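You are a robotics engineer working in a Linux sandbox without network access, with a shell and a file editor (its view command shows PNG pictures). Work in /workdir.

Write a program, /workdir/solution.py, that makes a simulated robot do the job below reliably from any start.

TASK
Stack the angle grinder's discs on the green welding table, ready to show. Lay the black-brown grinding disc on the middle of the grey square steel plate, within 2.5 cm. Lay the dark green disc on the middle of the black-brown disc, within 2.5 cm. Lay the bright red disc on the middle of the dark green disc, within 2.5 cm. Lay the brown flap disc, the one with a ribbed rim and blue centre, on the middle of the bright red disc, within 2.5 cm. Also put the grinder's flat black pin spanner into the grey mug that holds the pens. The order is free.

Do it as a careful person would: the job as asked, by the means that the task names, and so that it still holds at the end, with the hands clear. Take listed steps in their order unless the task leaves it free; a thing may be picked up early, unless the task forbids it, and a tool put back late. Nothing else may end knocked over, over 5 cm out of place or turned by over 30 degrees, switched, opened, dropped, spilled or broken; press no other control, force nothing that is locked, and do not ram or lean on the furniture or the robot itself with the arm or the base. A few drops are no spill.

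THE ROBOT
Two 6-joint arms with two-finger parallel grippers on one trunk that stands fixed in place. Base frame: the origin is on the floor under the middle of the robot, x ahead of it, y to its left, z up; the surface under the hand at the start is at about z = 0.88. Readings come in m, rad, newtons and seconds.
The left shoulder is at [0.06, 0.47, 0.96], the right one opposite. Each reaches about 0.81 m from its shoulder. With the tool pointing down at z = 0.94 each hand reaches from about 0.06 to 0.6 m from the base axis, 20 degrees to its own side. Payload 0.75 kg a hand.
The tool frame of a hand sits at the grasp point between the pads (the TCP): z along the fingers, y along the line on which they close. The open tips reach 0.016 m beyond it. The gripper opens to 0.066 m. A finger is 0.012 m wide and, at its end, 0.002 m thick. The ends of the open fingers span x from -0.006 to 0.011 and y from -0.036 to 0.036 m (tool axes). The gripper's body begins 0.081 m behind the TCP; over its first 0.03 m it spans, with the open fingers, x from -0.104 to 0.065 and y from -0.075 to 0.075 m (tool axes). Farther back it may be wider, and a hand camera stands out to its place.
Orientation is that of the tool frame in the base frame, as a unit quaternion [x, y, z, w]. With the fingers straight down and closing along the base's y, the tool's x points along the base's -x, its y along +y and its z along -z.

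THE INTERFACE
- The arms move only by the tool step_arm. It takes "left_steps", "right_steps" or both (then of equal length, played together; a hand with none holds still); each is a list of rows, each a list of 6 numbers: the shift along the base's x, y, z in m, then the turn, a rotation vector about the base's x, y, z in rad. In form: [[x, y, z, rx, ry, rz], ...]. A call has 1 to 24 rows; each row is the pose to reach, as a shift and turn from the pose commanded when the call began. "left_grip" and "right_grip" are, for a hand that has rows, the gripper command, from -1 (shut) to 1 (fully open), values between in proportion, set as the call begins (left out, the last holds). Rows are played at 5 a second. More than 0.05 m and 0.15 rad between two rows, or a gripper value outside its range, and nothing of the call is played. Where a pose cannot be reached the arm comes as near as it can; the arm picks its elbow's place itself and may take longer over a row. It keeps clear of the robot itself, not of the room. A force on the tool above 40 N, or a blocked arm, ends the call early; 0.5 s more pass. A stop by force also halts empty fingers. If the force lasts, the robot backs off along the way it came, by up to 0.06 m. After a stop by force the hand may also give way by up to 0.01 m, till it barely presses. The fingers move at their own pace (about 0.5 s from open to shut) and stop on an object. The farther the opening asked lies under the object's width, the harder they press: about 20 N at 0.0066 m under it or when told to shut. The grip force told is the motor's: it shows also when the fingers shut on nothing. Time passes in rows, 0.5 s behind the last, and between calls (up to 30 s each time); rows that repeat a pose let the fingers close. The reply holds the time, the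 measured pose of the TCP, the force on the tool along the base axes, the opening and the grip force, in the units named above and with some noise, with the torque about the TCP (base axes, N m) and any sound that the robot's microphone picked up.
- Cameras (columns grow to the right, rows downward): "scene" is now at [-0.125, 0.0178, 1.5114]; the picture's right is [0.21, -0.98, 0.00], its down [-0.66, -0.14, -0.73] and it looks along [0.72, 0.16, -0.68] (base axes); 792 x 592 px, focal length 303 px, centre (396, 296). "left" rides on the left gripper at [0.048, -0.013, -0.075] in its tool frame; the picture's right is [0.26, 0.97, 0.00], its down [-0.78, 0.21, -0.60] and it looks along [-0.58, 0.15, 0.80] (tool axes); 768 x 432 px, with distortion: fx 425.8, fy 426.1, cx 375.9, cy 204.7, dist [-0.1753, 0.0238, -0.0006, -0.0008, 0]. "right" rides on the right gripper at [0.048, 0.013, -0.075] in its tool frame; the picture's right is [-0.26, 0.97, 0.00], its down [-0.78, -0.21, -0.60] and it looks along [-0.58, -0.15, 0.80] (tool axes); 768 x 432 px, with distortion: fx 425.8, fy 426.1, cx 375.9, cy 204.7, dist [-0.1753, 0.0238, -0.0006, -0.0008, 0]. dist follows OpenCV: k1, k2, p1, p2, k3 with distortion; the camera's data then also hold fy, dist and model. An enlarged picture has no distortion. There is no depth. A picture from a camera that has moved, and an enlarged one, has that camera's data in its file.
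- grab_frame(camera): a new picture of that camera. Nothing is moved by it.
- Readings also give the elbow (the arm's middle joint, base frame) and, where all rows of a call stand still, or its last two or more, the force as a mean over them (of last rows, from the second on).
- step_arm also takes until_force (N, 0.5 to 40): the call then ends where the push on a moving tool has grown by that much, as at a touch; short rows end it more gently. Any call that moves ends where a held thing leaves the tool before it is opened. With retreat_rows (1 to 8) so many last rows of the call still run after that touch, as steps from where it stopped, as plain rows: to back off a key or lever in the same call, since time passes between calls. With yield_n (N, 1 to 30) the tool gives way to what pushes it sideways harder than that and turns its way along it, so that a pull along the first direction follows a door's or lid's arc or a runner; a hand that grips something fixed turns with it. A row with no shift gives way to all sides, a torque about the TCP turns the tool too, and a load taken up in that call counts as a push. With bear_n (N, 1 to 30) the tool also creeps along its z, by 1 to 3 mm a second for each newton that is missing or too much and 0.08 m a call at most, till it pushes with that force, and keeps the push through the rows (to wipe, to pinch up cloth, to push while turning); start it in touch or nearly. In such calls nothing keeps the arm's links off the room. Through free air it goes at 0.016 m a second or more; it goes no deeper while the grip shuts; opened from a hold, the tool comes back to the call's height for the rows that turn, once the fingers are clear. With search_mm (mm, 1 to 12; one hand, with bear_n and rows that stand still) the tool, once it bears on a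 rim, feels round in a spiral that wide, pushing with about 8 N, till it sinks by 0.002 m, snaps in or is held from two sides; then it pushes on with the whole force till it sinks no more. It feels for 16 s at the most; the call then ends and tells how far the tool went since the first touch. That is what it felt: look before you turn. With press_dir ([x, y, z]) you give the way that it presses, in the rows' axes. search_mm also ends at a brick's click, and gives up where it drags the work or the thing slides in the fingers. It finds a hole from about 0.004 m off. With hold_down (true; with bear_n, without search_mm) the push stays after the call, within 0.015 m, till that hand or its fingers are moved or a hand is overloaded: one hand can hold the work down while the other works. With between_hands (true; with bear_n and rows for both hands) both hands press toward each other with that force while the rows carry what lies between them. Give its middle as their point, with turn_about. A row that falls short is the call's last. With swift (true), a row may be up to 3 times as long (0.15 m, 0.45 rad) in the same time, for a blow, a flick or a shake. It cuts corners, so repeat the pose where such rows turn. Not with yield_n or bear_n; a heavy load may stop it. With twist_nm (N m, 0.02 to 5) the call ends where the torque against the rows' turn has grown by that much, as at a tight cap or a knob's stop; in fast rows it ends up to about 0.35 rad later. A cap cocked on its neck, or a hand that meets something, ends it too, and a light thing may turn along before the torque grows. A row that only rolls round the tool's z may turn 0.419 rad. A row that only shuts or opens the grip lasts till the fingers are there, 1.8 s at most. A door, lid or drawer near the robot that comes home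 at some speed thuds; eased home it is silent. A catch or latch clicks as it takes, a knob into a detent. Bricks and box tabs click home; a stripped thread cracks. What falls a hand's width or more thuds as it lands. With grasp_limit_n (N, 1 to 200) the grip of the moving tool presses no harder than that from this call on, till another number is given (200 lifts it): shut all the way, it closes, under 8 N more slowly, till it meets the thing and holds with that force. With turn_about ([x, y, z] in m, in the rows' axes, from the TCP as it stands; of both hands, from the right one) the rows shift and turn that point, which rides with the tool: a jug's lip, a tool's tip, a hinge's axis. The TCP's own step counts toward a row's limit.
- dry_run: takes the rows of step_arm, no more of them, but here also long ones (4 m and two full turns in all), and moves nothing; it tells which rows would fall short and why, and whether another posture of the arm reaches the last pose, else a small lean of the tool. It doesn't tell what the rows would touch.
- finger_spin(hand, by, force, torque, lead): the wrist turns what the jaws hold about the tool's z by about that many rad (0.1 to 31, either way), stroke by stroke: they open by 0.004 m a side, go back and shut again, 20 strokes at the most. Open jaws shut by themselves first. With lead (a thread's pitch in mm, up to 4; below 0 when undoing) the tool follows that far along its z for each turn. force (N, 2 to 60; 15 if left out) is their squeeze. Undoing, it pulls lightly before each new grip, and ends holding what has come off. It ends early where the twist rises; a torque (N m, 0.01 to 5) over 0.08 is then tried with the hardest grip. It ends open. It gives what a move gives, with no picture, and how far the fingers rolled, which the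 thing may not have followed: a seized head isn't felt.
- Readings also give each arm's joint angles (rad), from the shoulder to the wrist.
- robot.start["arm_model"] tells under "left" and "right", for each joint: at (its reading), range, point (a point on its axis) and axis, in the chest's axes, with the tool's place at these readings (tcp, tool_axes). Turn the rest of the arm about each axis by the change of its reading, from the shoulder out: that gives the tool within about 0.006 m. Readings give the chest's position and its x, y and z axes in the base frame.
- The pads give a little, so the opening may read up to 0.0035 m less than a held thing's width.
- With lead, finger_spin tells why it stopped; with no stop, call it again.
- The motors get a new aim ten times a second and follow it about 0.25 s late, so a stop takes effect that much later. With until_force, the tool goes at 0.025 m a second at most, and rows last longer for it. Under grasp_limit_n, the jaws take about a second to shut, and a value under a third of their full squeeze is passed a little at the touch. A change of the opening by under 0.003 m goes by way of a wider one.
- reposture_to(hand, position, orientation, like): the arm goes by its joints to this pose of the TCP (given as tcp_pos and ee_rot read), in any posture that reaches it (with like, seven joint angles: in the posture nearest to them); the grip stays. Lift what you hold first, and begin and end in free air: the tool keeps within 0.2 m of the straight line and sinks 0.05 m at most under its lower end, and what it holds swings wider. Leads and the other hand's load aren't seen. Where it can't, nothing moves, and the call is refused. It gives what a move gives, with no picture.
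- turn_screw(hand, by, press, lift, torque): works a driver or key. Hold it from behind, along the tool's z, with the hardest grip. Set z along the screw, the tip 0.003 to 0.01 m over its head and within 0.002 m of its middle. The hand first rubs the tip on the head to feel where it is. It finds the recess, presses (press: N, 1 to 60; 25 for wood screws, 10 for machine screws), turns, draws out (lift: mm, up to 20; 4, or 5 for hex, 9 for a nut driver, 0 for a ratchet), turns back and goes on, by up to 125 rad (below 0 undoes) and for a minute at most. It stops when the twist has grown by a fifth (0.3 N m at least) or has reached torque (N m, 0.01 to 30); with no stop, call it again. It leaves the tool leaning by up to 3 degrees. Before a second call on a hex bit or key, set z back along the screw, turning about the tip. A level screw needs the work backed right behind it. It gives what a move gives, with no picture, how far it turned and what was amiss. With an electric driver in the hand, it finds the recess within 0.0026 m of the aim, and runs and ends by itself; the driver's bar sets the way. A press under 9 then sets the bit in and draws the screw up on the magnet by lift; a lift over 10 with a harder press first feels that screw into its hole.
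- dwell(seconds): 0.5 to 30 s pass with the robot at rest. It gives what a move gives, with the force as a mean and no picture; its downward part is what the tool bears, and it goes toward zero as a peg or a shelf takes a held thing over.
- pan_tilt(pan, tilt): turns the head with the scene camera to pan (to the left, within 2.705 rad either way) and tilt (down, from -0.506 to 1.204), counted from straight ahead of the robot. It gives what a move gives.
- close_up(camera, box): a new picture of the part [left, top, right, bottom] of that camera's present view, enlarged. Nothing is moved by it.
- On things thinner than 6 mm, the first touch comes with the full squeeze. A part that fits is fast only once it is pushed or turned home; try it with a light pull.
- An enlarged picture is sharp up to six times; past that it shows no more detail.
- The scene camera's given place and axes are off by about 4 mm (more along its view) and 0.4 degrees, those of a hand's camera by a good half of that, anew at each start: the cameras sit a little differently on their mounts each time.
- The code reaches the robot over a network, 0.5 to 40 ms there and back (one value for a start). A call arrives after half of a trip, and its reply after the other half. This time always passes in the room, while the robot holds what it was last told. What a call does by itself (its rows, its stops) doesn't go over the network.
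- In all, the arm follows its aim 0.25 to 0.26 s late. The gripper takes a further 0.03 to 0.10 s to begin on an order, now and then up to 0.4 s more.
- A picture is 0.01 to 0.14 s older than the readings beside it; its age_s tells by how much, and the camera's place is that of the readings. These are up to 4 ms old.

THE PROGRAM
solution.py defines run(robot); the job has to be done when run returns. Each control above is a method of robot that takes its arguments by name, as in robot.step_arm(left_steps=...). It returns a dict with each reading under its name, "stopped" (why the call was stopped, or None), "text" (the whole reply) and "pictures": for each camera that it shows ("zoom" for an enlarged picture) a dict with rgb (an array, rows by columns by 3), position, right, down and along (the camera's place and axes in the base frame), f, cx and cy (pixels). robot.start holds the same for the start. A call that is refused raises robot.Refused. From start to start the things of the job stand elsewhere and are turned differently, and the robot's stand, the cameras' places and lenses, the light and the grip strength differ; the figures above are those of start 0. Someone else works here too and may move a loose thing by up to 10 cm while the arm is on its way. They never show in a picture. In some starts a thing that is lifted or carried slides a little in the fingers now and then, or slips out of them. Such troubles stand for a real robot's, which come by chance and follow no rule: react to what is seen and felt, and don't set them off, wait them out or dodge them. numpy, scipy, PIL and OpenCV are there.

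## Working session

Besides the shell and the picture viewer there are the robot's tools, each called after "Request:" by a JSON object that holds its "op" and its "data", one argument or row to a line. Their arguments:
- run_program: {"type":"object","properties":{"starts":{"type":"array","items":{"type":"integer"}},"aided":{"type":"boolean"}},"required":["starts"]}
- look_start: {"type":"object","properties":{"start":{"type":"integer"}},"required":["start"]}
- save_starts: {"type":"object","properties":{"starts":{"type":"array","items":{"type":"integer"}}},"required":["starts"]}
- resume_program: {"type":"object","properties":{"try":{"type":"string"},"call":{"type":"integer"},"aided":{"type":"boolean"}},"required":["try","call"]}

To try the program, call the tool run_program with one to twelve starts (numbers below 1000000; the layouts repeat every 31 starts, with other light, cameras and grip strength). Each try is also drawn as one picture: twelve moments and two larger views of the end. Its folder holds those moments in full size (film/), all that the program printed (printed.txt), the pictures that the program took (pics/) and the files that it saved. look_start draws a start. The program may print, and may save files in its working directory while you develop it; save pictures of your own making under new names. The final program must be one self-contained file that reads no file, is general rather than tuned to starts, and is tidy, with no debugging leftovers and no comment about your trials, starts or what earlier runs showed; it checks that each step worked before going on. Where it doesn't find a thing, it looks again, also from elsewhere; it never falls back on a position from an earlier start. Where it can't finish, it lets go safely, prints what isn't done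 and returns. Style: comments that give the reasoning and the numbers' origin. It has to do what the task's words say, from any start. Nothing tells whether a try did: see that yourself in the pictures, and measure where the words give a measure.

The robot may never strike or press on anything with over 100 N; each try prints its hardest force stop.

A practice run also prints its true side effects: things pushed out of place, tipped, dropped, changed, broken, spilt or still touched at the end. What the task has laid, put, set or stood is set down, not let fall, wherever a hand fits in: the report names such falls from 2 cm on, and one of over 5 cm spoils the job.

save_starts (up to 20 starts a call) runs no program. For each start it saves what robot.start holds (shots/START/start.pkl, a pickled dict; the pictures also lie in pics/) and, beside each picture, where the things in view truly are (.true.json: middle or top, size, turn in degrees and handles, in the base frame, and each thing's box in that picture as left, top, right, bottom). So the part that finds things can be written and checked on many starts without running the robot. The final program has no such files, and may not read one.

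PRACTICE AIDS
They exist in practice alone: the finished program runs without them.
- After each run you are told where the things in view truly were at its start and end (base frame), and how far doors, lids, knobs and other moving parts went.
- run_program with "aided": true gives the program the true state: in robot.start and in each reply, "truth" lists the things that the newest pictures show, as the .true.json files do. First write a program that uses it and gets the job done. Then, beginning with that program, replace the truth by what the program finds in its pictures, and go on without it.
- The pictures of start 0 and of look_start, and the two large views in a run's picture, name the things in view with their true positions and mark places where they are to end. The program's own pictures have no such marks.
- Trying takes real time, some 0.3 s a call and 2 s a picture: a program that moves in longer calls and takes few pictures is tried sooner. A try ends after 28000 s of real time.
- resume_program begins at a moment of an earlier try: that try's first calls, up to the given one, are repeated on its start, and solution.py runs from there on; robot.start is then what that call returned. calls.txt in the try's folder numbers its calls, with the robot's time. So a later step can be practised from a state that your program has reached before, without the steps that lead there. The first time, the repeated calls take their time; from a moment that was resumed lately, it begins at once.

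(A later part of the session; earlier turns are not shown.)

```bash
        for leans in ((0.61, 0.61), (0.49, 0.73), (0.73, 0.49), (0.61, 0.73), (0.73, 0.61), (0.73, 0.73)):
            for yaw in np.radians(np.arange(-140, -39, 10)):
                stance = np.r_[centre, yaw, leans]
                cost = sum(max(arm.cost(pose, MAX_OPENING, posts), arm.cost(wide, MAX_OPENING, posts))
                           for (arm, pose), wide in zip(self.cradles(stance).items(),
                                                        self.cradles(stance, 0.012).values()))
                options.append((cost + 4 * (max(leans) - 0.61), stance))
        return min(options, key=lambda option: option[0])

    def reach_rim(self, arm, yaw, lean):
        """Sets the open fingers on the table just short of the flap disc; gives its place as this hand finds it."""
        place = self.table.places[FLAP]
        self.travel(arm, cradle(place.p + UP * 0.045, yaw, lean, 0.04), opening=MAX_OPENING)
        centre = self.sight(arm, FLAP).p
        if apart(centre, place.p) > 0.02:
            raise Trouble("the flap disc has moved")
        ready = cradle(centre, yaw, lean, 0.008)
        arm.move(ready.shifted(UP * 0.04), ready.shifted(UP * 0.012), pace=0.012, within=0.002)
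        height = arm.lower(ready, 0.006)
        dbg("  touch flap", arm.side, "lean %.2f" % lean, round(height * 1e3, 1))  # DEV
        if height > 0.007:
            raise Trouble("a finger came down on something beside the flap disc")
        return centre + UP * height

    def carry_flap(self, goal):
        """Lifts the flap disc between both hands: no finger fits its hole, and no hand spans it.

        The arms are soft, so aiming each hand 8 mm into the rim presses with about 6 N.
        """
        (cost, first), (cost_there, last) = self.plan_stance(self.table.places[FLAP].p), self.plan_stance(goal.p)
        dbg(" flap", round(cost, 1), first, round(cost_there, 1), last)  # DEV
        if cost + cost_there == np.inf:
            raise Trouble("the two hands cannot both reach the flap disc")
        found = {arm: self.reach_rim(arm, first[3] + np.pi * i, first[4 + i]) for i, arm in enumerate(self.arms)}
        first[:3] = np.mean(list(found.values()), axis=0)
        hold = Squeeze(self, {arm: centre - first[:3] for arm, centre in found.items()}, first)
        self.put_back = lambda: hold.set_down(0.05)
        hold.close()
        self.handled.append(FLAP)
        level = self.table.highest(FLAP, np.linspace(first[:3], last[:3], 20)) + FLAP.height + 0.014
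        hold.go(np.r_[first[:2], max(level, first[2] + 0.01), first[3:]], 0.015)
        hold.go(np.r_[last[:2], level, last[3:]], 0.05)
        hold.go(np.r_[last[:2], last[2] + 0.005, last[3:]], 0.015)
        self.put_back = None
        hold.set_down(goal.p[2] - TABLE_Z)

    def push_flap(self, cost_here):
        """Slides the flap disc to where both hands reach it better; tells whether there is such a spot."""
        centre, room = self.table.places[FLAP].p, self.table.room(FLAP)
        posts = self.table.posts(without=[FLAP])
        best = (cost_here - 1.0, None)
        for spot in self.table.free_spots(FLAP, (centre + MIDDLE) / 2)[:120]:
            if room(np.linspace(centre, spot, 20)).min() < min(FLAP.radius + 0.005, room(centre) - 0.003):
                continue
            yaw = bearing(spot - centre)
            cost, arm, lean = min(((max(arm.cost(cradle(point, yaw, lean, 0.008), MAX_OPENING, posts)
                                        for point in (centre, spot)), arm, lean)
                                   for arm in self.arms for lean in (0.45, 0.61)), key=lambda option: option[0])
            cost = 0.3 * cost + 4 * apart(spot, centre)
            if cost < best[0]:
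                cost += self.plan_stance(spot)[0]
                best = min(best, (cost, (arm, spot, yaw, lean)), key=lambda option: option[0])
        dbg(" push", cost_here, best)  # DEV
        if best[1] is None:
            return False
        arm, spot, yaw, lean = best[1]
        found = self.reach_rim(arm, yaw, lean) + UP * 0.002
        arm.move(cradle(found, yaw, lean), pace=0.004, free=False)
        arm.move(cradle(found + (spot - centre) * [1, 1, 0], yaw, lean), pace=0.01, free=False)
        arm.move(arm.tool.shifted(-0.01 * heading(yaw)), pace=0.005, free=False)
        return True

    def move_flap(self, goal):
        place = self.table.places[FLAP]
        cost = self.plan_stance(place.p)[0]
        if cost < 3 or place.p[2] > TABLE_Z + FLAP.height + 0.003 or not self.push_flap(cost):
            self.carry_flap(goal)

    # ------------------------------------------------------------ the stack

    def wrong_disc(self):
        """The lowest disc that does not lie on the middle of what belongs under it."""
        places, present = self.table.places, self.table.seen | self.table.covered
        for under, disc in zip(STACK, STACK[1:]):
            limit = CENTRED if self.tries[disc] < TRIES - 3 else ALLOWED
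            if under not in self.table.covered or disc not in present or apart(places[disc].p, places[under].p) > limit:
                return disc
        return None

    def lying_on(self, thing):
        """The uppermost disc that lies on a thing, wholly or in part."""
        for other in self.handled[::-1]:
            if other is thing:
                break
            posts = self.table.posts([thing])
            gaps = np.linalg.norm(posts[:, :2] - self.table.places[other].p[:2], axis=1) - posts[:, 3]
            if other in STACK and gaps.min() < other.radius - 0.004:
                return self.lying_on(other) or other
        return None

    def set_aside(self, disc):
        spots = self.table.free_spots(disc, MIDDLE)
        if not spots:
            raise Trouble("there is no room to set the %s aside" % disc.name)
        (self.carry_flap if disc is FLAP else lambda goal: self.move_disc(disc, goal))(Pose(spots[0]))

    def stack(self, disc):
        """Takes the next step toward a disc lying on the middle of the one before it."""
        under = STACK[STACK.index(disc) - 1]
        goal = Pose(self.place_of(under).p + UP * disc.height)
        self.place_of(disc)
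        in_the_way = self.lying_on(disc) or self.lying_on(under)
        if in_the_way not in (None, disc):
            self.set_aside(in_the_way)
        elif disc is FLAP:
            self.move_flap(goal)
        else:
            self.move_disc(disc, goal)

    # ------------------------------------------------------------ the spanner

    def look_into_mug(self, arm):
        """The view from above the mug and its pose; the hand is rolled over, its camera on top."""
        known = self.place_of(MUG)
        azimuth = bearing(known.p - arm.shoulder) + 0.2     # straight ahead the wrist cannot roll that far
        eye = known.p + UP * 0.19 - 0.015 * heading(azimuth)
        self.travel(arm, leaning(arm.mount.p, eye, azimuth + np.pi, -0.9), opening=MAX_OPENING)
        view = arm.look()
        mug, _ = locate(view, MUG, known.p, tilt=0.001)
        dbg_sight(arm, MUG, view, mug, known)  # DEV
        if mug is None or apart(mug.p, known.p) > 0.025:
            raise Trouble("the mug is not where it was")
        self.spanner_in = rim_hidden(view, mug) > 0.012     # half the shaft's width
        dbg("  rim hidden", rim_hidden(view, mug))  # DEV
        return view, mug

    def choose_slot(self, arm, mug, caps):
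        """The azimuth and the offset from the mug's middle that keep the spanner farthest from pens and wall."""
        ahead, options = bearing(mug.p - arm.shoulder), []
        caps = np.vstack([caps, [1, 1, 0]])
        for turned in np.radians([9, -9, 14, -14, 20, -20, 28, -28]):
            out, across = heading(ahead + turned), heading(ahead + turned + np.pi / 2)
            for near in np.arange(0.008, 0.028, 0.001):
                for aside in np.arange(-0.014, 0.0141, 0.001):
                    behind, beside = caps @ out + near, abs(caps @ across - aside)
                    shaft = np.hypot(behind - 0.0015, np.maximum(beside - 0.011, 0)).min()
                    # Head and fingers are wider, but by the pens' tops they lean away from them.
                    head = np.hypot(np.maximum(behind + 0.004, 0), np.maximum(beside - 0.026, 0)).min()
                    wall = MUG_INSIDE - np.hypot(near + 0.0015, abs(aside) + 0.011)
                    # To brush the wall does no harm, to brush a pen tips it.
                    options.append((min(shaft, head, wall + 0.004) - 0.003 * abs(turned),
                                    ahead + turned, aside * across - near * out))
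        dbg("  slot", np.degrees(ahead), max(options, key=lambda option: option[0]), len(caps))  # DEV
        return max(options, key=lambda option: option[0])[1:]

    def spanner_in_hand(self, arm, held):
        """The spanner's pose in the tool frame, measured anew: its weight turns it between the fingers."""
        self.check_hold(arm, SPANNER, 0.04)
        view = arm.look()
        view.pose = arm.mount
        fits = [fit_edges(view, SPANNER.core[0], Pose(TOE, turn([0, sag, 0])) * held.shifted(-TOE),
                          [0.01, 0.004, 0.01, 0.04, 0.15, 0.04], [0.007, 0.004, 0.002, 0.001])
                for sag in (0, 0.12, -0.12, 0.25, 0.4, 0.6)]
        pose, share = max(fits, key=lambda fit: fit[1])
        dbg("  in hand", [round(f[1], 2) for f in fits], ((pose(FOOT) - held(FOOT)) * 1e3).round(1), np.degrees(turn_vector(pose.R @ held.R.T)).round(1))  # DEV
        return pose if share > 0.5 else None

    def put_spanner(self):
        """Pinches the spanner's head with the hand leaning 45 degrees; half a roll then hangs it foot down."""
        arm = min(self.arms, key=lambda arm: apart(arm.shoulder, self.place_of(MUG).p))
        view, mug = self.look_into_mug(arm)
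        if self.spanner_in and SPANNER not in self.table.seen:
            return
        self.spanner_in = False
        azimuth, slot = self.choose_slot(arm, mug, pen_caps(view, mug))
        if SPANNER not in self.table.seen:
            self.park()
        pinch = leaning(TOE, np.array([-0.052, 0, -SPANNER.height]), 0, np.pi / 4)
        if self.head_cost(arm, self.place_of(SPANNER), pinch) > 5:
            return self.turn_spanner(arm, pinch)
        place = self.pick(arm, SPANNER, pinch, 0.04)
        # The foot swings out sideways on the way, so first lift it above the stack.
        trail = [arm.tool, arm.tool.shifted(UP * 0.05)]
        held = (place * pinch).inverse() * place
        self.put_back = lambda: self.retrace(arm, trail)

        def tool_for(foot, tilt=0.0):
            return hanging(foot, azimuth, tilt) * held.inverse()

        rolled = tool_for(mug.p - 0.16 * heading(azimuth))
        arm.move(trail[-1], pace=0.012, free=False)
        arm.move(rolled)
        trail.append(rolled)
        held = self.spanner_in_hand(arm, held)
        if held is None:
            raise Trouble("the spanner hangs askew")
        again, _ = self.table.zoom_on(MUG, self.table.places[MUG])
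        if again is None or apart(self.table.scene.at_height(again, TABLE_Z + MUG.height).p,
                                  self.table.places[MUG].p) > 0.006:
            raise Trouble("the mug has moved")
        # Over the pens, then just over the rim, mug and spanner are measured from the same pose.
        arm.move(tool_for(mug.p - 0.09 * heading(azimuth) + UP * (PENS_ABOVE + 0.012)))
        trail.append(arm.tool)
        for height in (PENS_ABOVE + 0.012, 0.012):
            arm.move(tool_for(mug.p + slot + UP * height), pace=0.012, within=0.0015)
            trail.append(arm.tool)
            held = self.spanner_in_hand(arm, held) or held
            mug = self.rim_past_spanner(arm, held, mug)
        arm.move(tool_for(mug.p + slot + UP * 0.008), pace=0.004, within=0.0012)
        # The head tilts out as the foot goes down, so that it comes to lean on the rim and not on a pen.
        tilt = np.clip((MUG_INSIDE - 0.007 + slot @ heading(azimuth)) / MUG_DEPTH, 0.07, 0.2)
        for depth, share in ((0.012, 0), (0.045, 0.6), (0.07, 1), (MUG_DEPTH, 1)):
            goal = tool_for(mug.p + slot - UP * depth, tilt * share)
            arm.move(goal, pace=0.007)
            dbg("  in", depth, ((arm.tool.p - goal.p) * 1e3).round(1), arm.force)  # DEV
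            if depth < 0.07 and arm.tool.p[2] - goal.p[2] > 0.007:
                raise Trouble("the spanner caught on the mug")
        self.put_back = None
        arm.grip(arm.opening + 0.012)
        arm.move(arm.tool.shifted(-0.05 * arm.tool.R[:, 2]), pace=0.01)
        self.look_into_mug(arm)

    def rim_past_spanner(self, arm, held, mug):
        """The mug's pose from the part of its rim that shows past the held spanner."""
        view = arm.look(held([[x, y * half, z] for x, half in ((-0.059, 0.021), (-0.04, 0.021), (0.06, 0.012))
                              for y in (-1, 1) for z in (0, -0.004)]))
        pose, share = fit_edges(view, np.vstack(MUG.core + MUG.edges), mug, [0.01, 0.01, 0.002, 1e-3, 1e-3, 1e-3],
                                [0.007, 0.004, 0.002, 0.001])
        dbg("  rim", round(share, 2), ((pose.p - mug.p) * 1e3).round(1))  # DEV
        if share < 0.3:
            raise Trouble("the mug is not under the spanner")
        return pose

    def head_cost(self, arm, place, pinch):
        posts = self.table.posts(without=[SPANNER])
        return arm.cost(place * pinch, 0.056, posts[posts[:, 2] > place.p[2] - 0.001])

    def turn_spanner(self, arm, pinch):
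        """Lays the spanner on a free spot with its head to the arm, holding it by the shaft."""
        self.park()
        place = self.table.places[SPANNER]
        for spot in self.table.free_spots(SPANNER, MIDDLE + [0.05, 0.4 * arm.shoulder[1], 0])[::5]:
            goal = Pose(spot, turn(UP * bearing(spot - arm.shoulder)))
            plan = self.plan_carry(SPANNER, place, goal, self.arms)
            if self.head_cost(arm, goal, pinch) < 1 and plan.arm:
                return self.carry(SPANNER, goal, plan)
        raise Trouble("no hand can take the spanner where it lies")

    def retrace(self, arm, trail):
        """Takes the spanner back the way it came, if it is still held."""
        if arm.opening < 0.01:
            return arm.withdraw()
        arm.move(*trail[:0:-1], trail[0].shifted(UP * 0.01), pace=0.02)
        self.release(arm, 0.004, trail[0])

    # ------------------------------------------------------------ the whole

    def next_step(self):
        """Looks at the table with the hands away and does one thing that is left; tells if there was one."""
        self.park()
        self.table.survey(THINGS)
        if SPANNER in self.table.seen:
            self.spanner_in = False
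        left = [thing for thing in (self.wrong_disc(), None if self.spanner_in else SPANNER)
                if thing and self.tries[thing] < TRIES]
        if not left:
            return False
        thing = left[0]
        self.tries[thing] += 1
        dbg("STEP", thing.name, self.tries[thing])  # DEV
        uncalibrated = [arm for arm in self.arms if len(arm.sightings) < 3 and self.tries[arm] < 2]
        for arm in uncalibrated:
            self.tries[arm] += 1
            self.calibrate(arm)
            self.park()
        if not uncalibrated:
            self.put_spanner() if thing is SPANNER else self.stack(thing)
        return True

    def recover(self):
        """Sets down what is held, and opens the hands."""
        put_back, self.put_back = self.put_back, None
        if put_back:
            put_back()
        for arm in self.arms:
            if arm.opening < 0.052 and arm.tool.p[2] < TABLE_Z + 0.06:
                arm.grip(arm.opening + 0.011)

    def report(self):
        disc = self.wrong_disc()
        for missing in STACK[STACK.index(disc):] if disc else []:
            print("Not done: the %s is not in its place in the stack." % missing.name)
        if not self.spanner_in:
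            print("Not done: the pin spanner was not seen in the mug.")
        if self.spanner_in and not disc:
            print("Done: the four discs are stacked on the plate and the pin spanner stands in the mug.")


class Squeeze:
    """The flap disc held between both hands' open fingers."""

    PRESS = 0.008

    def __init__(self, job, offsets, stance):
        self.job, self.stance = job, stance
        self.offsets = offsets      # how each hand finds the disc off the stance's place
        self.bias = {arm: np.zeros(3) for arm in offsets}   # makes up for how the press bends the arm
        self.depth = 0.0            # how far into the rim the hands aim

    def step(self, stance, rows):
        """Moves to a stance; gives how far the hands are held back, and how far each is off its place."""
        self.stance = stance
        aims = {arm: pose.shifted(self.offsets[arm] + self.bias[arm])
                for arm, pose in self.job.cradles(stance, -self.depth).items()}
        move_together(aims, rows)
        left, right = (aim(HEEL) - arm.tool(HEEL) for arm, aim in aims.items())
        misses = {arm: arm.tool(HEEL) - pose(HEEL) - self.offsets[arm] for arm, pose in self.job.cradles(stance).items()}
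        dbg("   sq", stance[:3].round(3), "depth %.1f press %.1f" % (self.depth * 1e3, (left - right) @ heading(stance[3]) / 2 * 1e3), *[(m * 1e3).round(1) for m in misses.values()], *[round(np.linalg.norm(a.force)) for a in misses])  # DEV
        return (left - right) @ heading(stance[3]) / 2, misses

    def close(self):
        self.step(self.stance, 3)
        self.depth = self.PRESS
        if self.step(self.stance, 4)[0] < 0.4 * self.PRESS:
            raise Trouble("the flap disc is not between the hands")

    def go(self, stance, stride):
        """Carries the disc in strides; after each the press is restored and the disc levelled."""
        change = stance - self.stance
        count = int(max(np.linalg.norm(change[:3]) / stride, abs(change[3:]).max() / 0.15)) + 1
        for stage in np.linspace(self.stance, stance, count + 1)[1:]:
            press, misses = self.step(stage, 5)
            if press < 0.3 * self.PRESS:
                raise Trouble("the flap disc slipped from between the hands")
            self.depth += 0.7 * (self.PRESS - press)
            common = np.mean(list(misses.values()), axis=0)
            for arm, miss in misses.items():
                self.bias[arm] -= 0.6 * np.r_[common[:2], miss[2]]

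    def set_down(self, at_most):
        """Lowers the disc till it bears, then eases the press and draws the hands away."""
        before = None
        for _ in range(int(at_most / 0.003) + 1):
            press, misses = self.step(self.stance - [0, 0, 0.003, 0, 0, 0], 2)
            behind = np.array([miss[2] for miss in misses.values()])
            if press < 0.3 * self.PRESS or behind.max() > 0.009 or (
                    before is not None and behind.min() > 0.003 and (behind - before).min() > 0.0018):
                break
            before = behind
        rest = {arm: arm.tool.shifted(UP * 0.001) for arm in self.bias}
        move_together(rest, 3)
        for back, up in ((0.012, 0.003), (0.03, 0.05)):
            move_together({arm: pose.shifted(UP * up - back * unit(pose.R[:, 2] * [1, 1, 0]))
                           for arm, pose in rest.items()}, 4)


def run(robot):
    job = Job(robot)
    for _ in range(6 * TRIES):
        try:
            job.recover()
            if not job.next_step():
                break
        except (Trouble, robot.Refused) as trouble:
            print("Looking again:", trouble)
            dbg("TROUBLE", trouble)  # DEV
    job.report()
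E
cat > dev/common.py <<'E'

def dbg(*a):
    print(f'[{REC.n}]',*a,file=open('dbg.txt','a'))
TN={PLATE:'square steel plate',BLACK:'worn grinding disc',GREEN:'green grinding disc',RED:'red grinding disc',FLAP:'flap disc',SPANNER:'pin spanner',MUG:'pen mug'}
def dbg_places(T):
    dbg('  places',*[t.name[:4]+('' if t in T.seen else '*' if t in T.covered else '?')+'(%d,%d,%d)'%tuple((T.places[t].p-UP*TABLE_Z)*1e3+.5) for t in THINGS if t in T.places])
def dbg_sight(arm,t,v,p,known):
    dbg('  see',arm.side,t.name,v.q,*([] if p is None else [((p.p-known.p)*1e3).round(1),np.degrees(p.R[:2,2]).round(1)]))
E
cat > build.sh <<'E'
#!/bin/sh
cd /workdir; cat src/*.py dev/common.py $1 dev/log.py > solution.py; python3 -m py_compile solution.py
E
./build.sh; wc -l solution.py; cat runs/009_start6/calls.txt | head -12
```

```text
1477 solution.py
1 3.0 s step_arm
2 5.7 s step_arm
3 6.8 s pan_tilt
4 6.8 s grab_frame
5 6.8 s close_up
6 8.3 s close_up
7 9.6 s close_up
8 11.8 s step_arm
9 11.8 s grab_frame
10 15.2 s step_arm
11 15.2 s grab_frame
12 18.0 s step_arm
```

Request:
{"op": "run_program", "data": {
  "starts": [0,16]
}}

```text
start 0: the program ran to its end; ended at 917 s after 566 calls; force stops 8, the hardest at 40 N; side effects: none; picture: runs/010_start0/film.png
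truly, at the start (base frame, m): worn grinding disc middle [0.375, 0.391, 0.882], turned 13.0 degrees; square steel plate middle [0.444, -0.003, 0.883], turned -90.0 degrees; green grinding disc middle [0.32, -0.05, 0.882], turned -90.0 degrees; red grinding disc middle [0.369, -0.281, 0.883], turned -18.0 degrees; flap disc middle [0.311, 0.108, 0.885], turned 80.0 degrees; pin spanner middle [0.381, -0.13, 0.881], turned -90.0 degrees; pen mug middle [0.565, -0.243, 0.931], turned -90.0 degrees; blue paint pen middle [0.544, -0.205, 0.955], turned -85.0 degrees; green paint pen middle [0.557, -0.209, 0.95], turned -85.0 degrees; yellow paint pen middle [0.569, -0.243, 0.95], turned -85.0 degrees; gun hose middle [0.631, 0.084, 0.928]; earth lead middle [0.607, 0.123, 0.892]
truly, at the end (base frame, m): worn grinding disc middle [0.444, -0.001, 0.888], turned 9.0 degrees; square steel plate middle [0.444, -0.003, 0.883], turned -90.0 degrees; green grinding disc middle [0.444, -0.001, 0.893], turned -173.0 degrees; red grinding disc middle [0.444, -0.001, 0.899], turned 8.0 degrees; flap disc middle [0.357, 0.113, 0.885], turned 89.0 degrees; pin spanner middle [0.385, -0.147, 0.881], turned -73.0 degrees; pen mug middle [0.565, -0.243, 0.931], turned -90.0 degrees; yellow paint pen middle [0.569, -0.243, 0.95], turned -85.0 degrees; blue paint pen middle [0.544, -0.205, 0.955], turned -85.0 degrees
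truly, parts that move: gun trigger slides from 0 (shut) to 5 (open) mm: -0 at the start, -0 to -0 on the way, -0 at the end; earth clamp lever turns from 0 (shut) to 22 (open) degrees: -0 at the start, -0 to -0 on the way, -0 at the end; wire speed dial turns from 0 (shut) to 270 (open) degrees: 135 at the start, 135 to 135 on the way, 135 at the end; fan speed dial turns from 0 (shut) to 270 (open) degrees: 0 at the start, 0 to 0 on the way, 0 at the end; volts dial turns from 0 (shut) to 270 (open) degrees: 0 at the start, 0 to 0 on the way, 0 at the end
d one
  [call 365 stopped: stopped in row 3 (right hand): the force on the tool passed its limit at 40 N (the readings are from after the stop); the commanded pose is now the measured one ]
Looking again: a move was stopped: stopped in row 3 (right hand): the force on the tool passed its limit at 40 N (the readings are from after the stop); the commanded pose is now the measured one
  [call 392 stopped: stopped in row 5 (right hand): the force on the tool passed its limit at 40 N (the readings are from after the stop); the commanded pose is now the measured one ]
Looking again: a move was stopped: stopped in row 5 (right hand): the force on the tool passed its limit at 40 N (the readings are from after the stop); the commanded pose is now the measured one
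  [call 420 stopped: stopped in row 5 (right hand): the force on the tool passed its limit at 40 N (the readings are from after the stop); the commanded pose is now the measured one ]
Looking again: a move was stopped: stopped in row 5 (right hand): the force on the tool passed its limit at 40 N (the readings are from after the stop); the commanded pose is now the measured one
Looking again: the flap disc is not where it was
  [call 454 stopped: stopped in row 5 (right hand): the force on the tool passed its limit at 40 N (the readings are from after the stop); the commanded pose is now the measured one ]
Looking again: a move was stopped: stopped in row 5 (right hand): the force on the tool passed its limit at 40 N (the readings are from after the stop); the commanded pose is now the measured one
  [call 482 stopped: stopped in row 5 (right hand): the force on the tool passed its limit at 40 N (the readings are from after the stop); the commanded pose is now the measured one ]
Looking again: a move was stopped: stopped in row 5 (right hand): the force on the tool passed its limit at 40 N (the readings are from after the stop); the commanded pose is now the measured one
Looking again: the flap disc is not where it was
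Looking again: the mug is not where it was
Looking again: the mug is not where it was
Looking again: the mug is not where it was
Looking again: the mug is not where it was
Looking again: the mug is not where it was
Looking again: the mug is not where it was
Looking again: the mug is not where it was
Looking again: the mug is not where it was
Looking again: the mug is not where it was
Not done: the flap disc is not in its place in the stack.
Not done: the pin spanner was not seen in the mug.

start 16: the program ran to its end; ended at 814 s after 486 calls; force stops 0; side effects: none; picture: runs/010_start16/film.png
truly, at the start (base frame, m): worn grinding disc middle [0.338, 0.425, 0.882], turned -110.0 degrees; square steel plate middle [0.489, 0.011, 0.883], turned -170.0 degrees; green grinding disc middle [0.349, 0.064, 0.882], turned -94.0 degrees; red grinding disc middle [0.453, -0.304, 0.883], turned 101.0 degrees; flap disc middle [0.438, 0.237, 0.885], turned -19.0 degrees; pin spanner middle [0.431, -0.08, 0.881], turned -90.0 degrees; pen mug middle [0.615, -0.193, 0.931], turned -90.0 degrees; blue paint pen middle [0.594, -0.155, 0.955], turned -85.0 degrees; green paint pen middle [0.607, -0.159, 0.95], turned -85.0 degrees; yellow paint pen middle [0.619, -0.192, 0.95], turned -85.0 degrees
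truly, at the end (base frame, m): worn grinding disc middle [0.484, 0.016, 0.888], turned 158.0 degrees; square steel plate middle [0.489, 0.011, 0.883], turned -170.0 degrees; green grinding disc middle [0.481, 0.015, 0.893], turned -68.0 degrees; red grinding disc middle [0.477, 0.018, 0.899], turned 98.0 degrees; flap disc middle [0.438, 0.237, 0.885], turned -19.0 degrees; pin spanner middle [0.431, -0.08, 0.881], turned -90.0 degrees; pen mug middle [0.615, -0.193, 0.931], turned -90.0 degrees
truly, parts that move: gun trigger slides from 0 (shut) to 5 (open) mm: -0 at the start, -0 to -0 on the way, -0 at the end; earth clamp lever turns from 0 (shut) to 22 (open) degrees: -0 at the start, -0 to -0 on the way, -0 at the end; wire speed dial turns from 0 (shut) to 270 (open) degrees: 135 at the start, 135 to 135 on the way, 135 at the end; volts dial turns from 0 (shut) to 270 (open) degrees: 0 at the start, 0 to 0 on the way, 0 at the end; welder power switch turns from 0 (shut) to 46 (open) degrees: -0 at the start, -0 to -0 on the way, -0 at the end
 row 4 (left hand): the held thing left the tool; the commanded pose is now the measured one ]
Looking again: a move was stopped: stopped in row 4 (left hand): the held thing left the tool; the commanded pose is now the measured one
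  [call 262 stopped: stopped in row 4 (left hand): the held thing left the tool; the commanded pose is now the measured one ]
Looking again: a move was stopped: stopped in row 4 (left hand): the held thing left the tool; the commanded pose is now the measured one
  [call 310 stopped: stopped in row 5 (right hand): the held thing left the tool; the commanded pose is now the measured one ]
Looking again: a move was stopped: stopped in row 5 (right hand): the held thing left the tool; the commanded pose is now the measured one
  [call 330 stopped: stopped in row 5 (right hand): the held thing left the tool; the commanded pose is now the measured one ]
Looking again: a move was stopped: stopped in row 5 (right hand): the held thing left the tool; the commanded pose is now the measured one
  [call 350 stopped: stopped in row 5 (right hand): the held thing left the tool; the commanded pose is now the measured one ]
Looking again: a move was stopped: stopped in row 5 (right hand): the held thing left the tool; the commanded pose is now the measured one
  [call 371 stopped: stopped in row 14 (right hand): the held thing left the tool; the commanded pose is now the measured one ]
Looking again: a move was stopped: stopped in row 14 (right hand): the held thing left the tool; the commanded pose is now the measured one
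Looking again: the flap disc is not where it was
Looking again: the flap disc is not where it was
Looking again: the flap disc is not where it was
Looking again: the flap disc is not where it was
Looking again: the flap disc is not where it was
Looking again: the flap disc is not where it was
Looking again: the flap disc is not where it was
Looking again: the flap disc is not where it was
Looking again: the flap disc is not where it was
Looking again: the mug is not where it was
Looking again: the mug is not where it was
Looking again: the mug is not where it was
Looking again: the mug is not where it was
Looking again: the mug is not where it was
Looking again: the mug is not where it was
Looking again: the mug is not where it was
Looking again: the mug is not where it was
Looking again: the mug is not where it was
Not done: the flap disc is not in its place in the stack.
Not done: the pin spanner was not seen in the mug.
```

```bash
cd /workdir; grep -v "lower\|survey\|under" runs/010_start0/dbg.txt | cut -c1-170 | head -75; grep -n "pen mug" runs/010_start0/dbg.txt | head -2;  grep "under\|survey" runs/010_start0/dbg.txt | head -14
```

```text
[6]   places stee(447,-9,6) blac(381,384,5) dark(323,-56,5) red (371,-287,6) flap(315,101,11) pin (383,-136,3) pen (566,-232,97)
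[6] STEP black-brown disc 1
[8]    mount left [-0.7  2.2 -0.8] 70
[8]   see left black-brown disc (0.73, 1.0) [-6.   4.9  1. ] [1.  0.4]
[10]    mount left [-0.7  2.1 -0.8] 71
[10]   see left flap disc (0.9, 0.84) [-1.8 -0.  -0.4] [-0.2  1.1]
[12]    mount left [-0.7  2.1 -0.8] 66
[12]   see left dark green disc (0.82, 0.96) [ 1.7 -1.5  1.7] [ 1.4 -0.1]
[15]    mount right [-2.  -0.9 -2. ] 69
[15]   see right red disc (0.81, 1.0) [-2.8 -3.1 -0.8] [0.6 4.1]
[17]    mount right [-2.1 -0.9 -1.8] 65
[17]   see right dark green disc (0.8, 1.0) [ 0.1  0.1 -0.8] [0.8 0.1]
[19]    mount right [-2.  -1.  -1.8] 65
[19]   see right steel plate (0.77, 0.96) [-0.7  1.  -0.6] [-0.7 -0.3]
[22]   places stee(447,-9,6) blac(381,384,5) dark(323,-56,5) red (371,-287,6) flap(315,101,11) pin (383,-136,3) pen (567,-232,97)
[22] STEP black-brown disc 2
[22]  carry black-brown disc left cost 0.5 [ 0.4467 -0.0101  0.891 ]
[24]    mount left [-0.7  2.1 -0.9] 72
[24]   see left black-brown disc (0.76, 1.0) [-0.5  1.6  0.4] [0.6 0.1]
[27]   see left black-brown disc (0.7, 0.88) [-0.2  2.1  0.4] [0.7 0.3]
[33]   touch black-brown disc lean 0.52 -1.0
[34]   hold black-brown disc 0.0475 [-5.3  0.2  2.3]
[35] TROUBLE a move was stopped: stopped in row 4 (left hand): the held thing left the tool; the commanded pose is now the measured one
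[41]   places stee(447,-9,6) blac(381,386,5) dark(323,-56,5) red (371,-287,6) flap(315,101,11) pin (383,-136,3) pen (566,-232,97)
[41] STEP black-brown disc 3
[41]  carry black-brown disc left cost 1.1 [ 0.4467 -0.0101  0.891 ]
[43]    mount left [-0.7  2.1 -0.9] 72
[43]   see left black-brown disc (0.78, 1.0) [-0.1  1.1 -0. ] [0.4 0.1]
[46]   see left black-brown disc (0.73, 0.86) [0.3 1.6 0.5] [0.6 0.2]
[52]   touch black-brown disc lean 0.52 -0.6
[53]   hold black-brown disc 0.0483 [-4.3  1.9  1.8]
[54] TROUBLE a move was stopped: stopped in row 5 (left hand): the held thing left the tool; the commanded pose is now the measured one
[60]   places stee(447,-9,6) blac(374,393,5) dark(323,-56,5) red (371,-287,6) flap(315,101,11) pin (383,-136,3) pen (567,-232,97)
[60] STEP black-brown disc 4
[60]  carry black-brown disc left cost 1.0 [ 0.4467 -0.0101  0.891 ]
[62]   see left black-brown disc (0.77, 1.0) [-0.   1.   0.1] [0.4 0.1]
[65]   see left black-brown disc (0.54, 0.95) [0.7 1.6 0.6] [ 0.3 -0.4]
[71]   touch black-brown disc lean 0.52 -1.0
[72]   hold black-brown disc 0.0471 [-9.2  0.7  0.8]
[73] TROUBLE a move was stopped: stopped in row 5 (left hand): the held thing left the tool; the commanded pose is now the measured one
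[79]   places stee(447,-9,6) blac(373,386,5) dark(323,-56,5) red (371,-287,6) flap(315,101,11) pin (383,-136,3) pen (566,-232,97)
[79] STEP black-brown disc 5
[79]  carry black-brown disc left cost 0.8 [ 0.4466 -0.0101  0.891 ]
[81]   see left black-brown disc (0.77, 1.0) [-0.   0.7  0. ] [0.4 0.1]
[84]   see left black-brown disc (0.71, 0.89) [-0.4  1.   0.5] [0.5 0.5]
[90]   touch black-brown disc lean 0.52 -0.7
[91]   hold black-brown disc 0.0471 [-5.8  1.9  2.7]
[92] TROUBLE a move was stopped: stopped in row 4 (left hand): the held thing left the tool; the commanded pose is now the measured one
[98]   places stee(447,-9,6) blac(372,393,5) dark(323,-56,5) red (371,-287,6) flap(315,101,11) pin (383,-136,3) pen (567,-232,97)
[98] STEP black-brown disc 6
[98]  carry black-brown disc left cost 0.8 [ 0.4467 -0.0102  0.891 ]
[100]   see left black-brown disc (0.78, 1.0) [-0.   0.7  0.2] [0.3 0.1]
[103]   see left black-brown disc (0.52, 0.95) [0.2 1.2 0.4] [ 0.3 -0.4]
[110]   touch black-brown disc lean 0.52 -0.7
[111]   hold black-brown disc 0.0467 [-10.5  -1.3   1.3]
[112]   hold black-brown disc 0.0467 [  1.9  -0.6 -12.1]
[114]   hold black-brown disc 0.0467 [-13.3  15.3  -3.6]
[125]   places stee*(447,-9,6) blac(447,-8,11) dark(323,-56,5) red (371,-287,6) flap(315,101,11) pin (383,-136,3) pen (567,-232,97)
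[125] STEP dark green disc 1
[125]  carry dark green disc right cost 0.1 [ 0.4472 -0.0086  0.896 ]
[127]    mount right [-2.1 -0.9 -1.8] 71
[127]   see right dark green disc (0.81, 1.0) [-0.1 -0.1  0. ] [0.2 0.3]
[131]   see right dark green disc (0.73, 0.84) [ 0.8  0.4 -0.4] [0.3 0.3]
[138]   touch dark green disc lean 0.52 -0.2
[139]   hold dark green disc 0.0456 [-4.2 -7.4  3.8]
[140] TROUBLE a move was stopped: stopped in row 5 (right hand): the held thing left the tool; the commanded pose is now the measured one
[147]   places stee*(447,-9,6) blac(447,-8,11) dark(323,-60,5) red (371,-287,6) flap(315,101,11) pin (383,-136,3) pen (567,-232,97)
[147] STEP dark green disc 2
[147]  carry dark green disc right cost 0.1 [ 0.4473 -0.0086  0.896 ]
[149]    mount right [-2.3 -1.  -1.2] 71
[149]   see right dark green disc (0.8, 1.0) [ 0.1 -0.1 -0.3] [0.2 0.1]
[152]   see right dark green disc (0.73, 0.87) [ 0.7  0.3 -0.5] [0.3 0.2]
[158]   touch dark green disc lean 0.52 -0.3
[159]   hold dark green disc 0.0456 [-1.7 -4.   2.3]
[160] TROUBLE a move was stopped: stopped in row 5 (right hand): the held thing left the tool; the commanded pose is now the measured one
382:[501]   see right pen mug (0.23,)
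390:[508]   see right pen mug (0.25,)
[6] survey {'steel': 1.0, 'dark ': 0.8, 'red d': 0.79, 'pin s': 0.99, 'pen m': 0.56, 'black': 0.8, 'flap ': 0.98}
[22] survey {'steel': 1.0, 'dark ': 0.8, 'red d': 0.78, 'pin s': 0.99, 'pen m': 0.56, 'black': 0.8, 'flap ': 0.98}
[41] survey {'steel': 1.0, 'dark ': 0.8, 'red d': 0.79, 'pin s': 0.99, 'pen m': 0.56, 'black': 0.8, 'flap ': 0.98}
[60] survey {'steel': 1.0, 'dark ': 0.8, 'red d': 0.79, 'pin s': 0.99, 'pen m': 0.56, 'black': 0.8, 'flap ': 0.98}
[79] survey {'steel': 1.0, 'dark ': 0.8, 'red d': 0.79, 'pin s': 0.99, 'pen m': 0.56, 'black': 0.8, 'flap ': 0.98}
[98] survey {'steel': 1.0, 'dark ': 0.81, 'red d': 0.78, 'pin s': 0.99, 'pen m': 0.56, 'black': 0.8, 'flap ': 0.98}
[124] survey {'black': 0.6, 'dark ': 0.8, 'red d': 0.78, 'pin s': 0.99, 'pen m': 0.56, 'flap ': 0.98}
[125]    under steel plate (31.3,) None
[146] survey {'black': 0.59, 'dark ': 0.8, 'red d': 0.79, 'pin s': 0.99, 'pen m': 0.56, 'flap ': 0.98}
[147]    under steel plate (31.1,) None
[166] survey {'black': 0.6, 'dark ': 0.79, 'red d': 0.79, 'pin s': 0.97, 'pen m': 0.56, 'flap ': 0.98}
[167]    under steel plate (31.7,) None
[188] survey {'black': 0.6, 'dark ': 0.8, 'red d': 0.79, 'pin s': 1.0, 'pen m': 0.56, 'flap ': 0.98}
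[189]    under steel plate (31.9,) None
```

```bash
cd /workdir && grep -v "lower\|survey\|under\|places" runs/010_start16/dbg.txt | cut -c1-130 | awk 'NR<=60 || /flap|push|mug/' | head -80
```

```text
[6] STEP black-brown disc 1
[8]    mount left [-3.  -0.5  2.3] 62
[8]   see left black-brown disc (0.67, 1.0) [ 6.5 -5.4  1.5] [0.3 2.3]
[10]    mount left [-3.1 -0.5  2.3] 70
[10]   see left flap disc (0.94, 0.87) [2.7 0.6 0.1] [-1.   0.9]
[12]    mount left [-3.1 -0.5  2.4] 72
[12]   see left dark green disc (0.79, 1.0) [-0.4  1.   1.9] [ 0.7 -0.6]
[15]    mount right [-0.5  1.3  4.7] 72
[15]   see right red disc (0.84, 1.0) [7.  8.5 2.6] [ 1.2 -3.1]
[17]    mount right [-0.5  1.3  4.7] 70
[17]   see right dark green disc (0.84, 1.0) [ 3.  -2.1  1.5] [ 0.8 -0.3]
[19]    mount right [-0.5  1.3  4.7] 68
[19]   see right steel plate (0.81, 0.99) [ 3.  -0.4 -0.8] [-0.9 -0.3]
[22] STEP black-brown disc 2
[22]  carry black-brown disc left cost 1.2 [0.4796 0.009  0.891 ]
[24]    mount left [-3.1 -0.5  2.3] 72
[24]   see left black-brown disc (0.8, 1.0) [0.  0.3 0.3] [0.5 0.2]
[27]   see left black-brown disc (0.66, 0.82) [-0.5  1.  -0.5] [0.7 0.9]
[33]   touch black-brown disc lean 0.52 -0.4
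[34]   hold black-brown disc 0.0479 [-4.9  5.6  2.1]
[35] TROUBLE a move was stopped: stopped in row 5 (left hand): the held thing left the tool; the commanded pose is now the measure
[41] STEP black-brown disc 3
[41]  carry black-brown disc left cost 2.4 [0.4796 0.0091 0.891 ]
[43]    mount left [-3.1 -0.5  2.3] 72
[43]   see left black-brown disc (0.8, 1.0) [-0.  -0.   0.1] [0.4 0.2]
[46]   see left black-brown disc (0.66, 0.79) [-0.7  0.7 -0.3] [0.7 0.8]
[52]   touch black-brown disc lean 0.52 -0.3
[53]   hold black-brown disc 0.0475 [ 8.5 -3.8 -1.1]
[54] TROUBLE a move was stopped: stopped in row 5 (left hand): the held thing left the tool; the commanded pose is now the measure
[60] STEP black-brown disc 4
[60]  carry black-brown disc left cost 1.7 [0.4796 0.0091 0.891 ]
[62]   see left black-brown disc (0.81, 0.99) [0.1 0.1 0.3] [0.3 0.1]
[65]   see left black-brown disc (0.68, 0.74) [-1.   0.7 -0.2] [0.7 1. ]
[71]   touch black-brown disc lean 0.52 -0.8
[72]   hold black-brown disc 0.0475 [-2.7 -1.6  3.2]
[73] TROUBLE a move was stopped: stopped in row 5 (left hand): the held thing left the tool; the commanded pose is now the measure
[79] STEP black-brown disc 5
[79]  carry black-brown disc left cost 1.9 [0.4796 0.0091 0.891 ]
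[81]   see left black-brown disc (0.8, 0.96) [-0.1  0.1 -0.1] [0.1 0.1]
[84]   see left black-brown disc (0.67, 0.71) [-1.1  0.2 -0. ] [1.  0.5]
[90]   touch black-brown disc lean 0.52 -1.0
[91]   hold black-brown disc 0.0469 [-9.4  4.2  3.1]
[92]   hold black-brown disc 0.0465 [  0.1  -0.9 -12.4]
[95]   hold black-brown disc 0.0462 [ 19.3 -17.9  -2.8]
[106] STEP dark green disc 1
[106]  carry dark green disc left cost 0.4 [0.475  0.0135 0.896 ]
[108]   see left dark green disc (0.81, 1.0) [ 0.  -1.6  1.1] [0.3 0. ]
[112]   see left dark green disc (0.66, 0.85) [ 0.8 -0.5  2. ] [ 0.3 -0. ]
[119]   touch dark green disc lean 0.52 -0.6
[120]   hold dark green disc 0.0455 [-3.8  5.8  3.4]
[121] TROUBLE a move was stopped: stopped in row 4 (left hand): the held thing left the tool; the commanded pose is now the measur
[128] STEP dark green disc 2
[128]  carry dark green disc left cost 0.4 [0.475  0.0135 0.896 ]
[130]   see left dark green disc (0.81, 1.0) [-0.1 -1.2  0.4] [0.3 0.1]
[133]   see left dark green disc (0.68, 0.84) [ 0.6 -0.3  2. ] [ 0.2 -0. ]
[139]   touch dark green disc lean 0.52 -0.3
[140]   hold dark green disc 0.0452 [-6.7 11.   1. ]
[141] TROUBLE a move was stopped: stopped in row 4 (left hand): the held thing left the tool; the commanded pose is now the measur
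[148] STEP dark green disc 3
[148]  carry dark green disc left cost 1.3 [0.475  0.0135 0.896 ]
[378] STEP flap disc 1
[378]  push inf (1.7562638966888475, (<<run_path>.Arm object at 0x7f5c04481400>, array([0.34 , 0.1  , 0.891]), -2.156665559186501,
[380]   see left flap disc (0.16,)
[380] TROUBLE the flap disc is not where it was
[384] STEP flap disc 2
[384]  push inf (1.7577943490283015, (<<run_path>.Arm object at 0x7f5c04481400>, array([0.34 , 0.08 , 0.891]), -2.0947056858072077
[386]   see left flap disc (0.16,)
[386] TROUBLE the flap disc is not where it was
[390] STEP flap disc 3
[390]  push inf (1.7568766501927067, (<<run_path>.Arm object at 0x7f5c04481400>, array([0.34 , 0.1  , 0.891]), -2.156637529281644,
[392]   see left flap disc (0.15,)
[392] TROUBLE the flap disc is not where it was
[396] STEP flap disc 4
[396]  push inf (1.7578536346308957, (<<run_path>.Arm object at 0x7f5c04481400>, array([0.34 , 0.08 , 0.891]), -2.094698261223977,
[398]   see left flap disc (0.15,)
[398] TROUBLE the flap disc is not where it was
[402] STEP flap disc 5
[402]  push inf (1.7577228412938537, (<<run_path>.Arm object at 0x7f5c04481400>, array([0.34 , 0.1  , 0.891]), -2.156723964967878,
[404]   see left flap disc (0.15,)
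[404] TROUBLE the flap disc is not where it was
```

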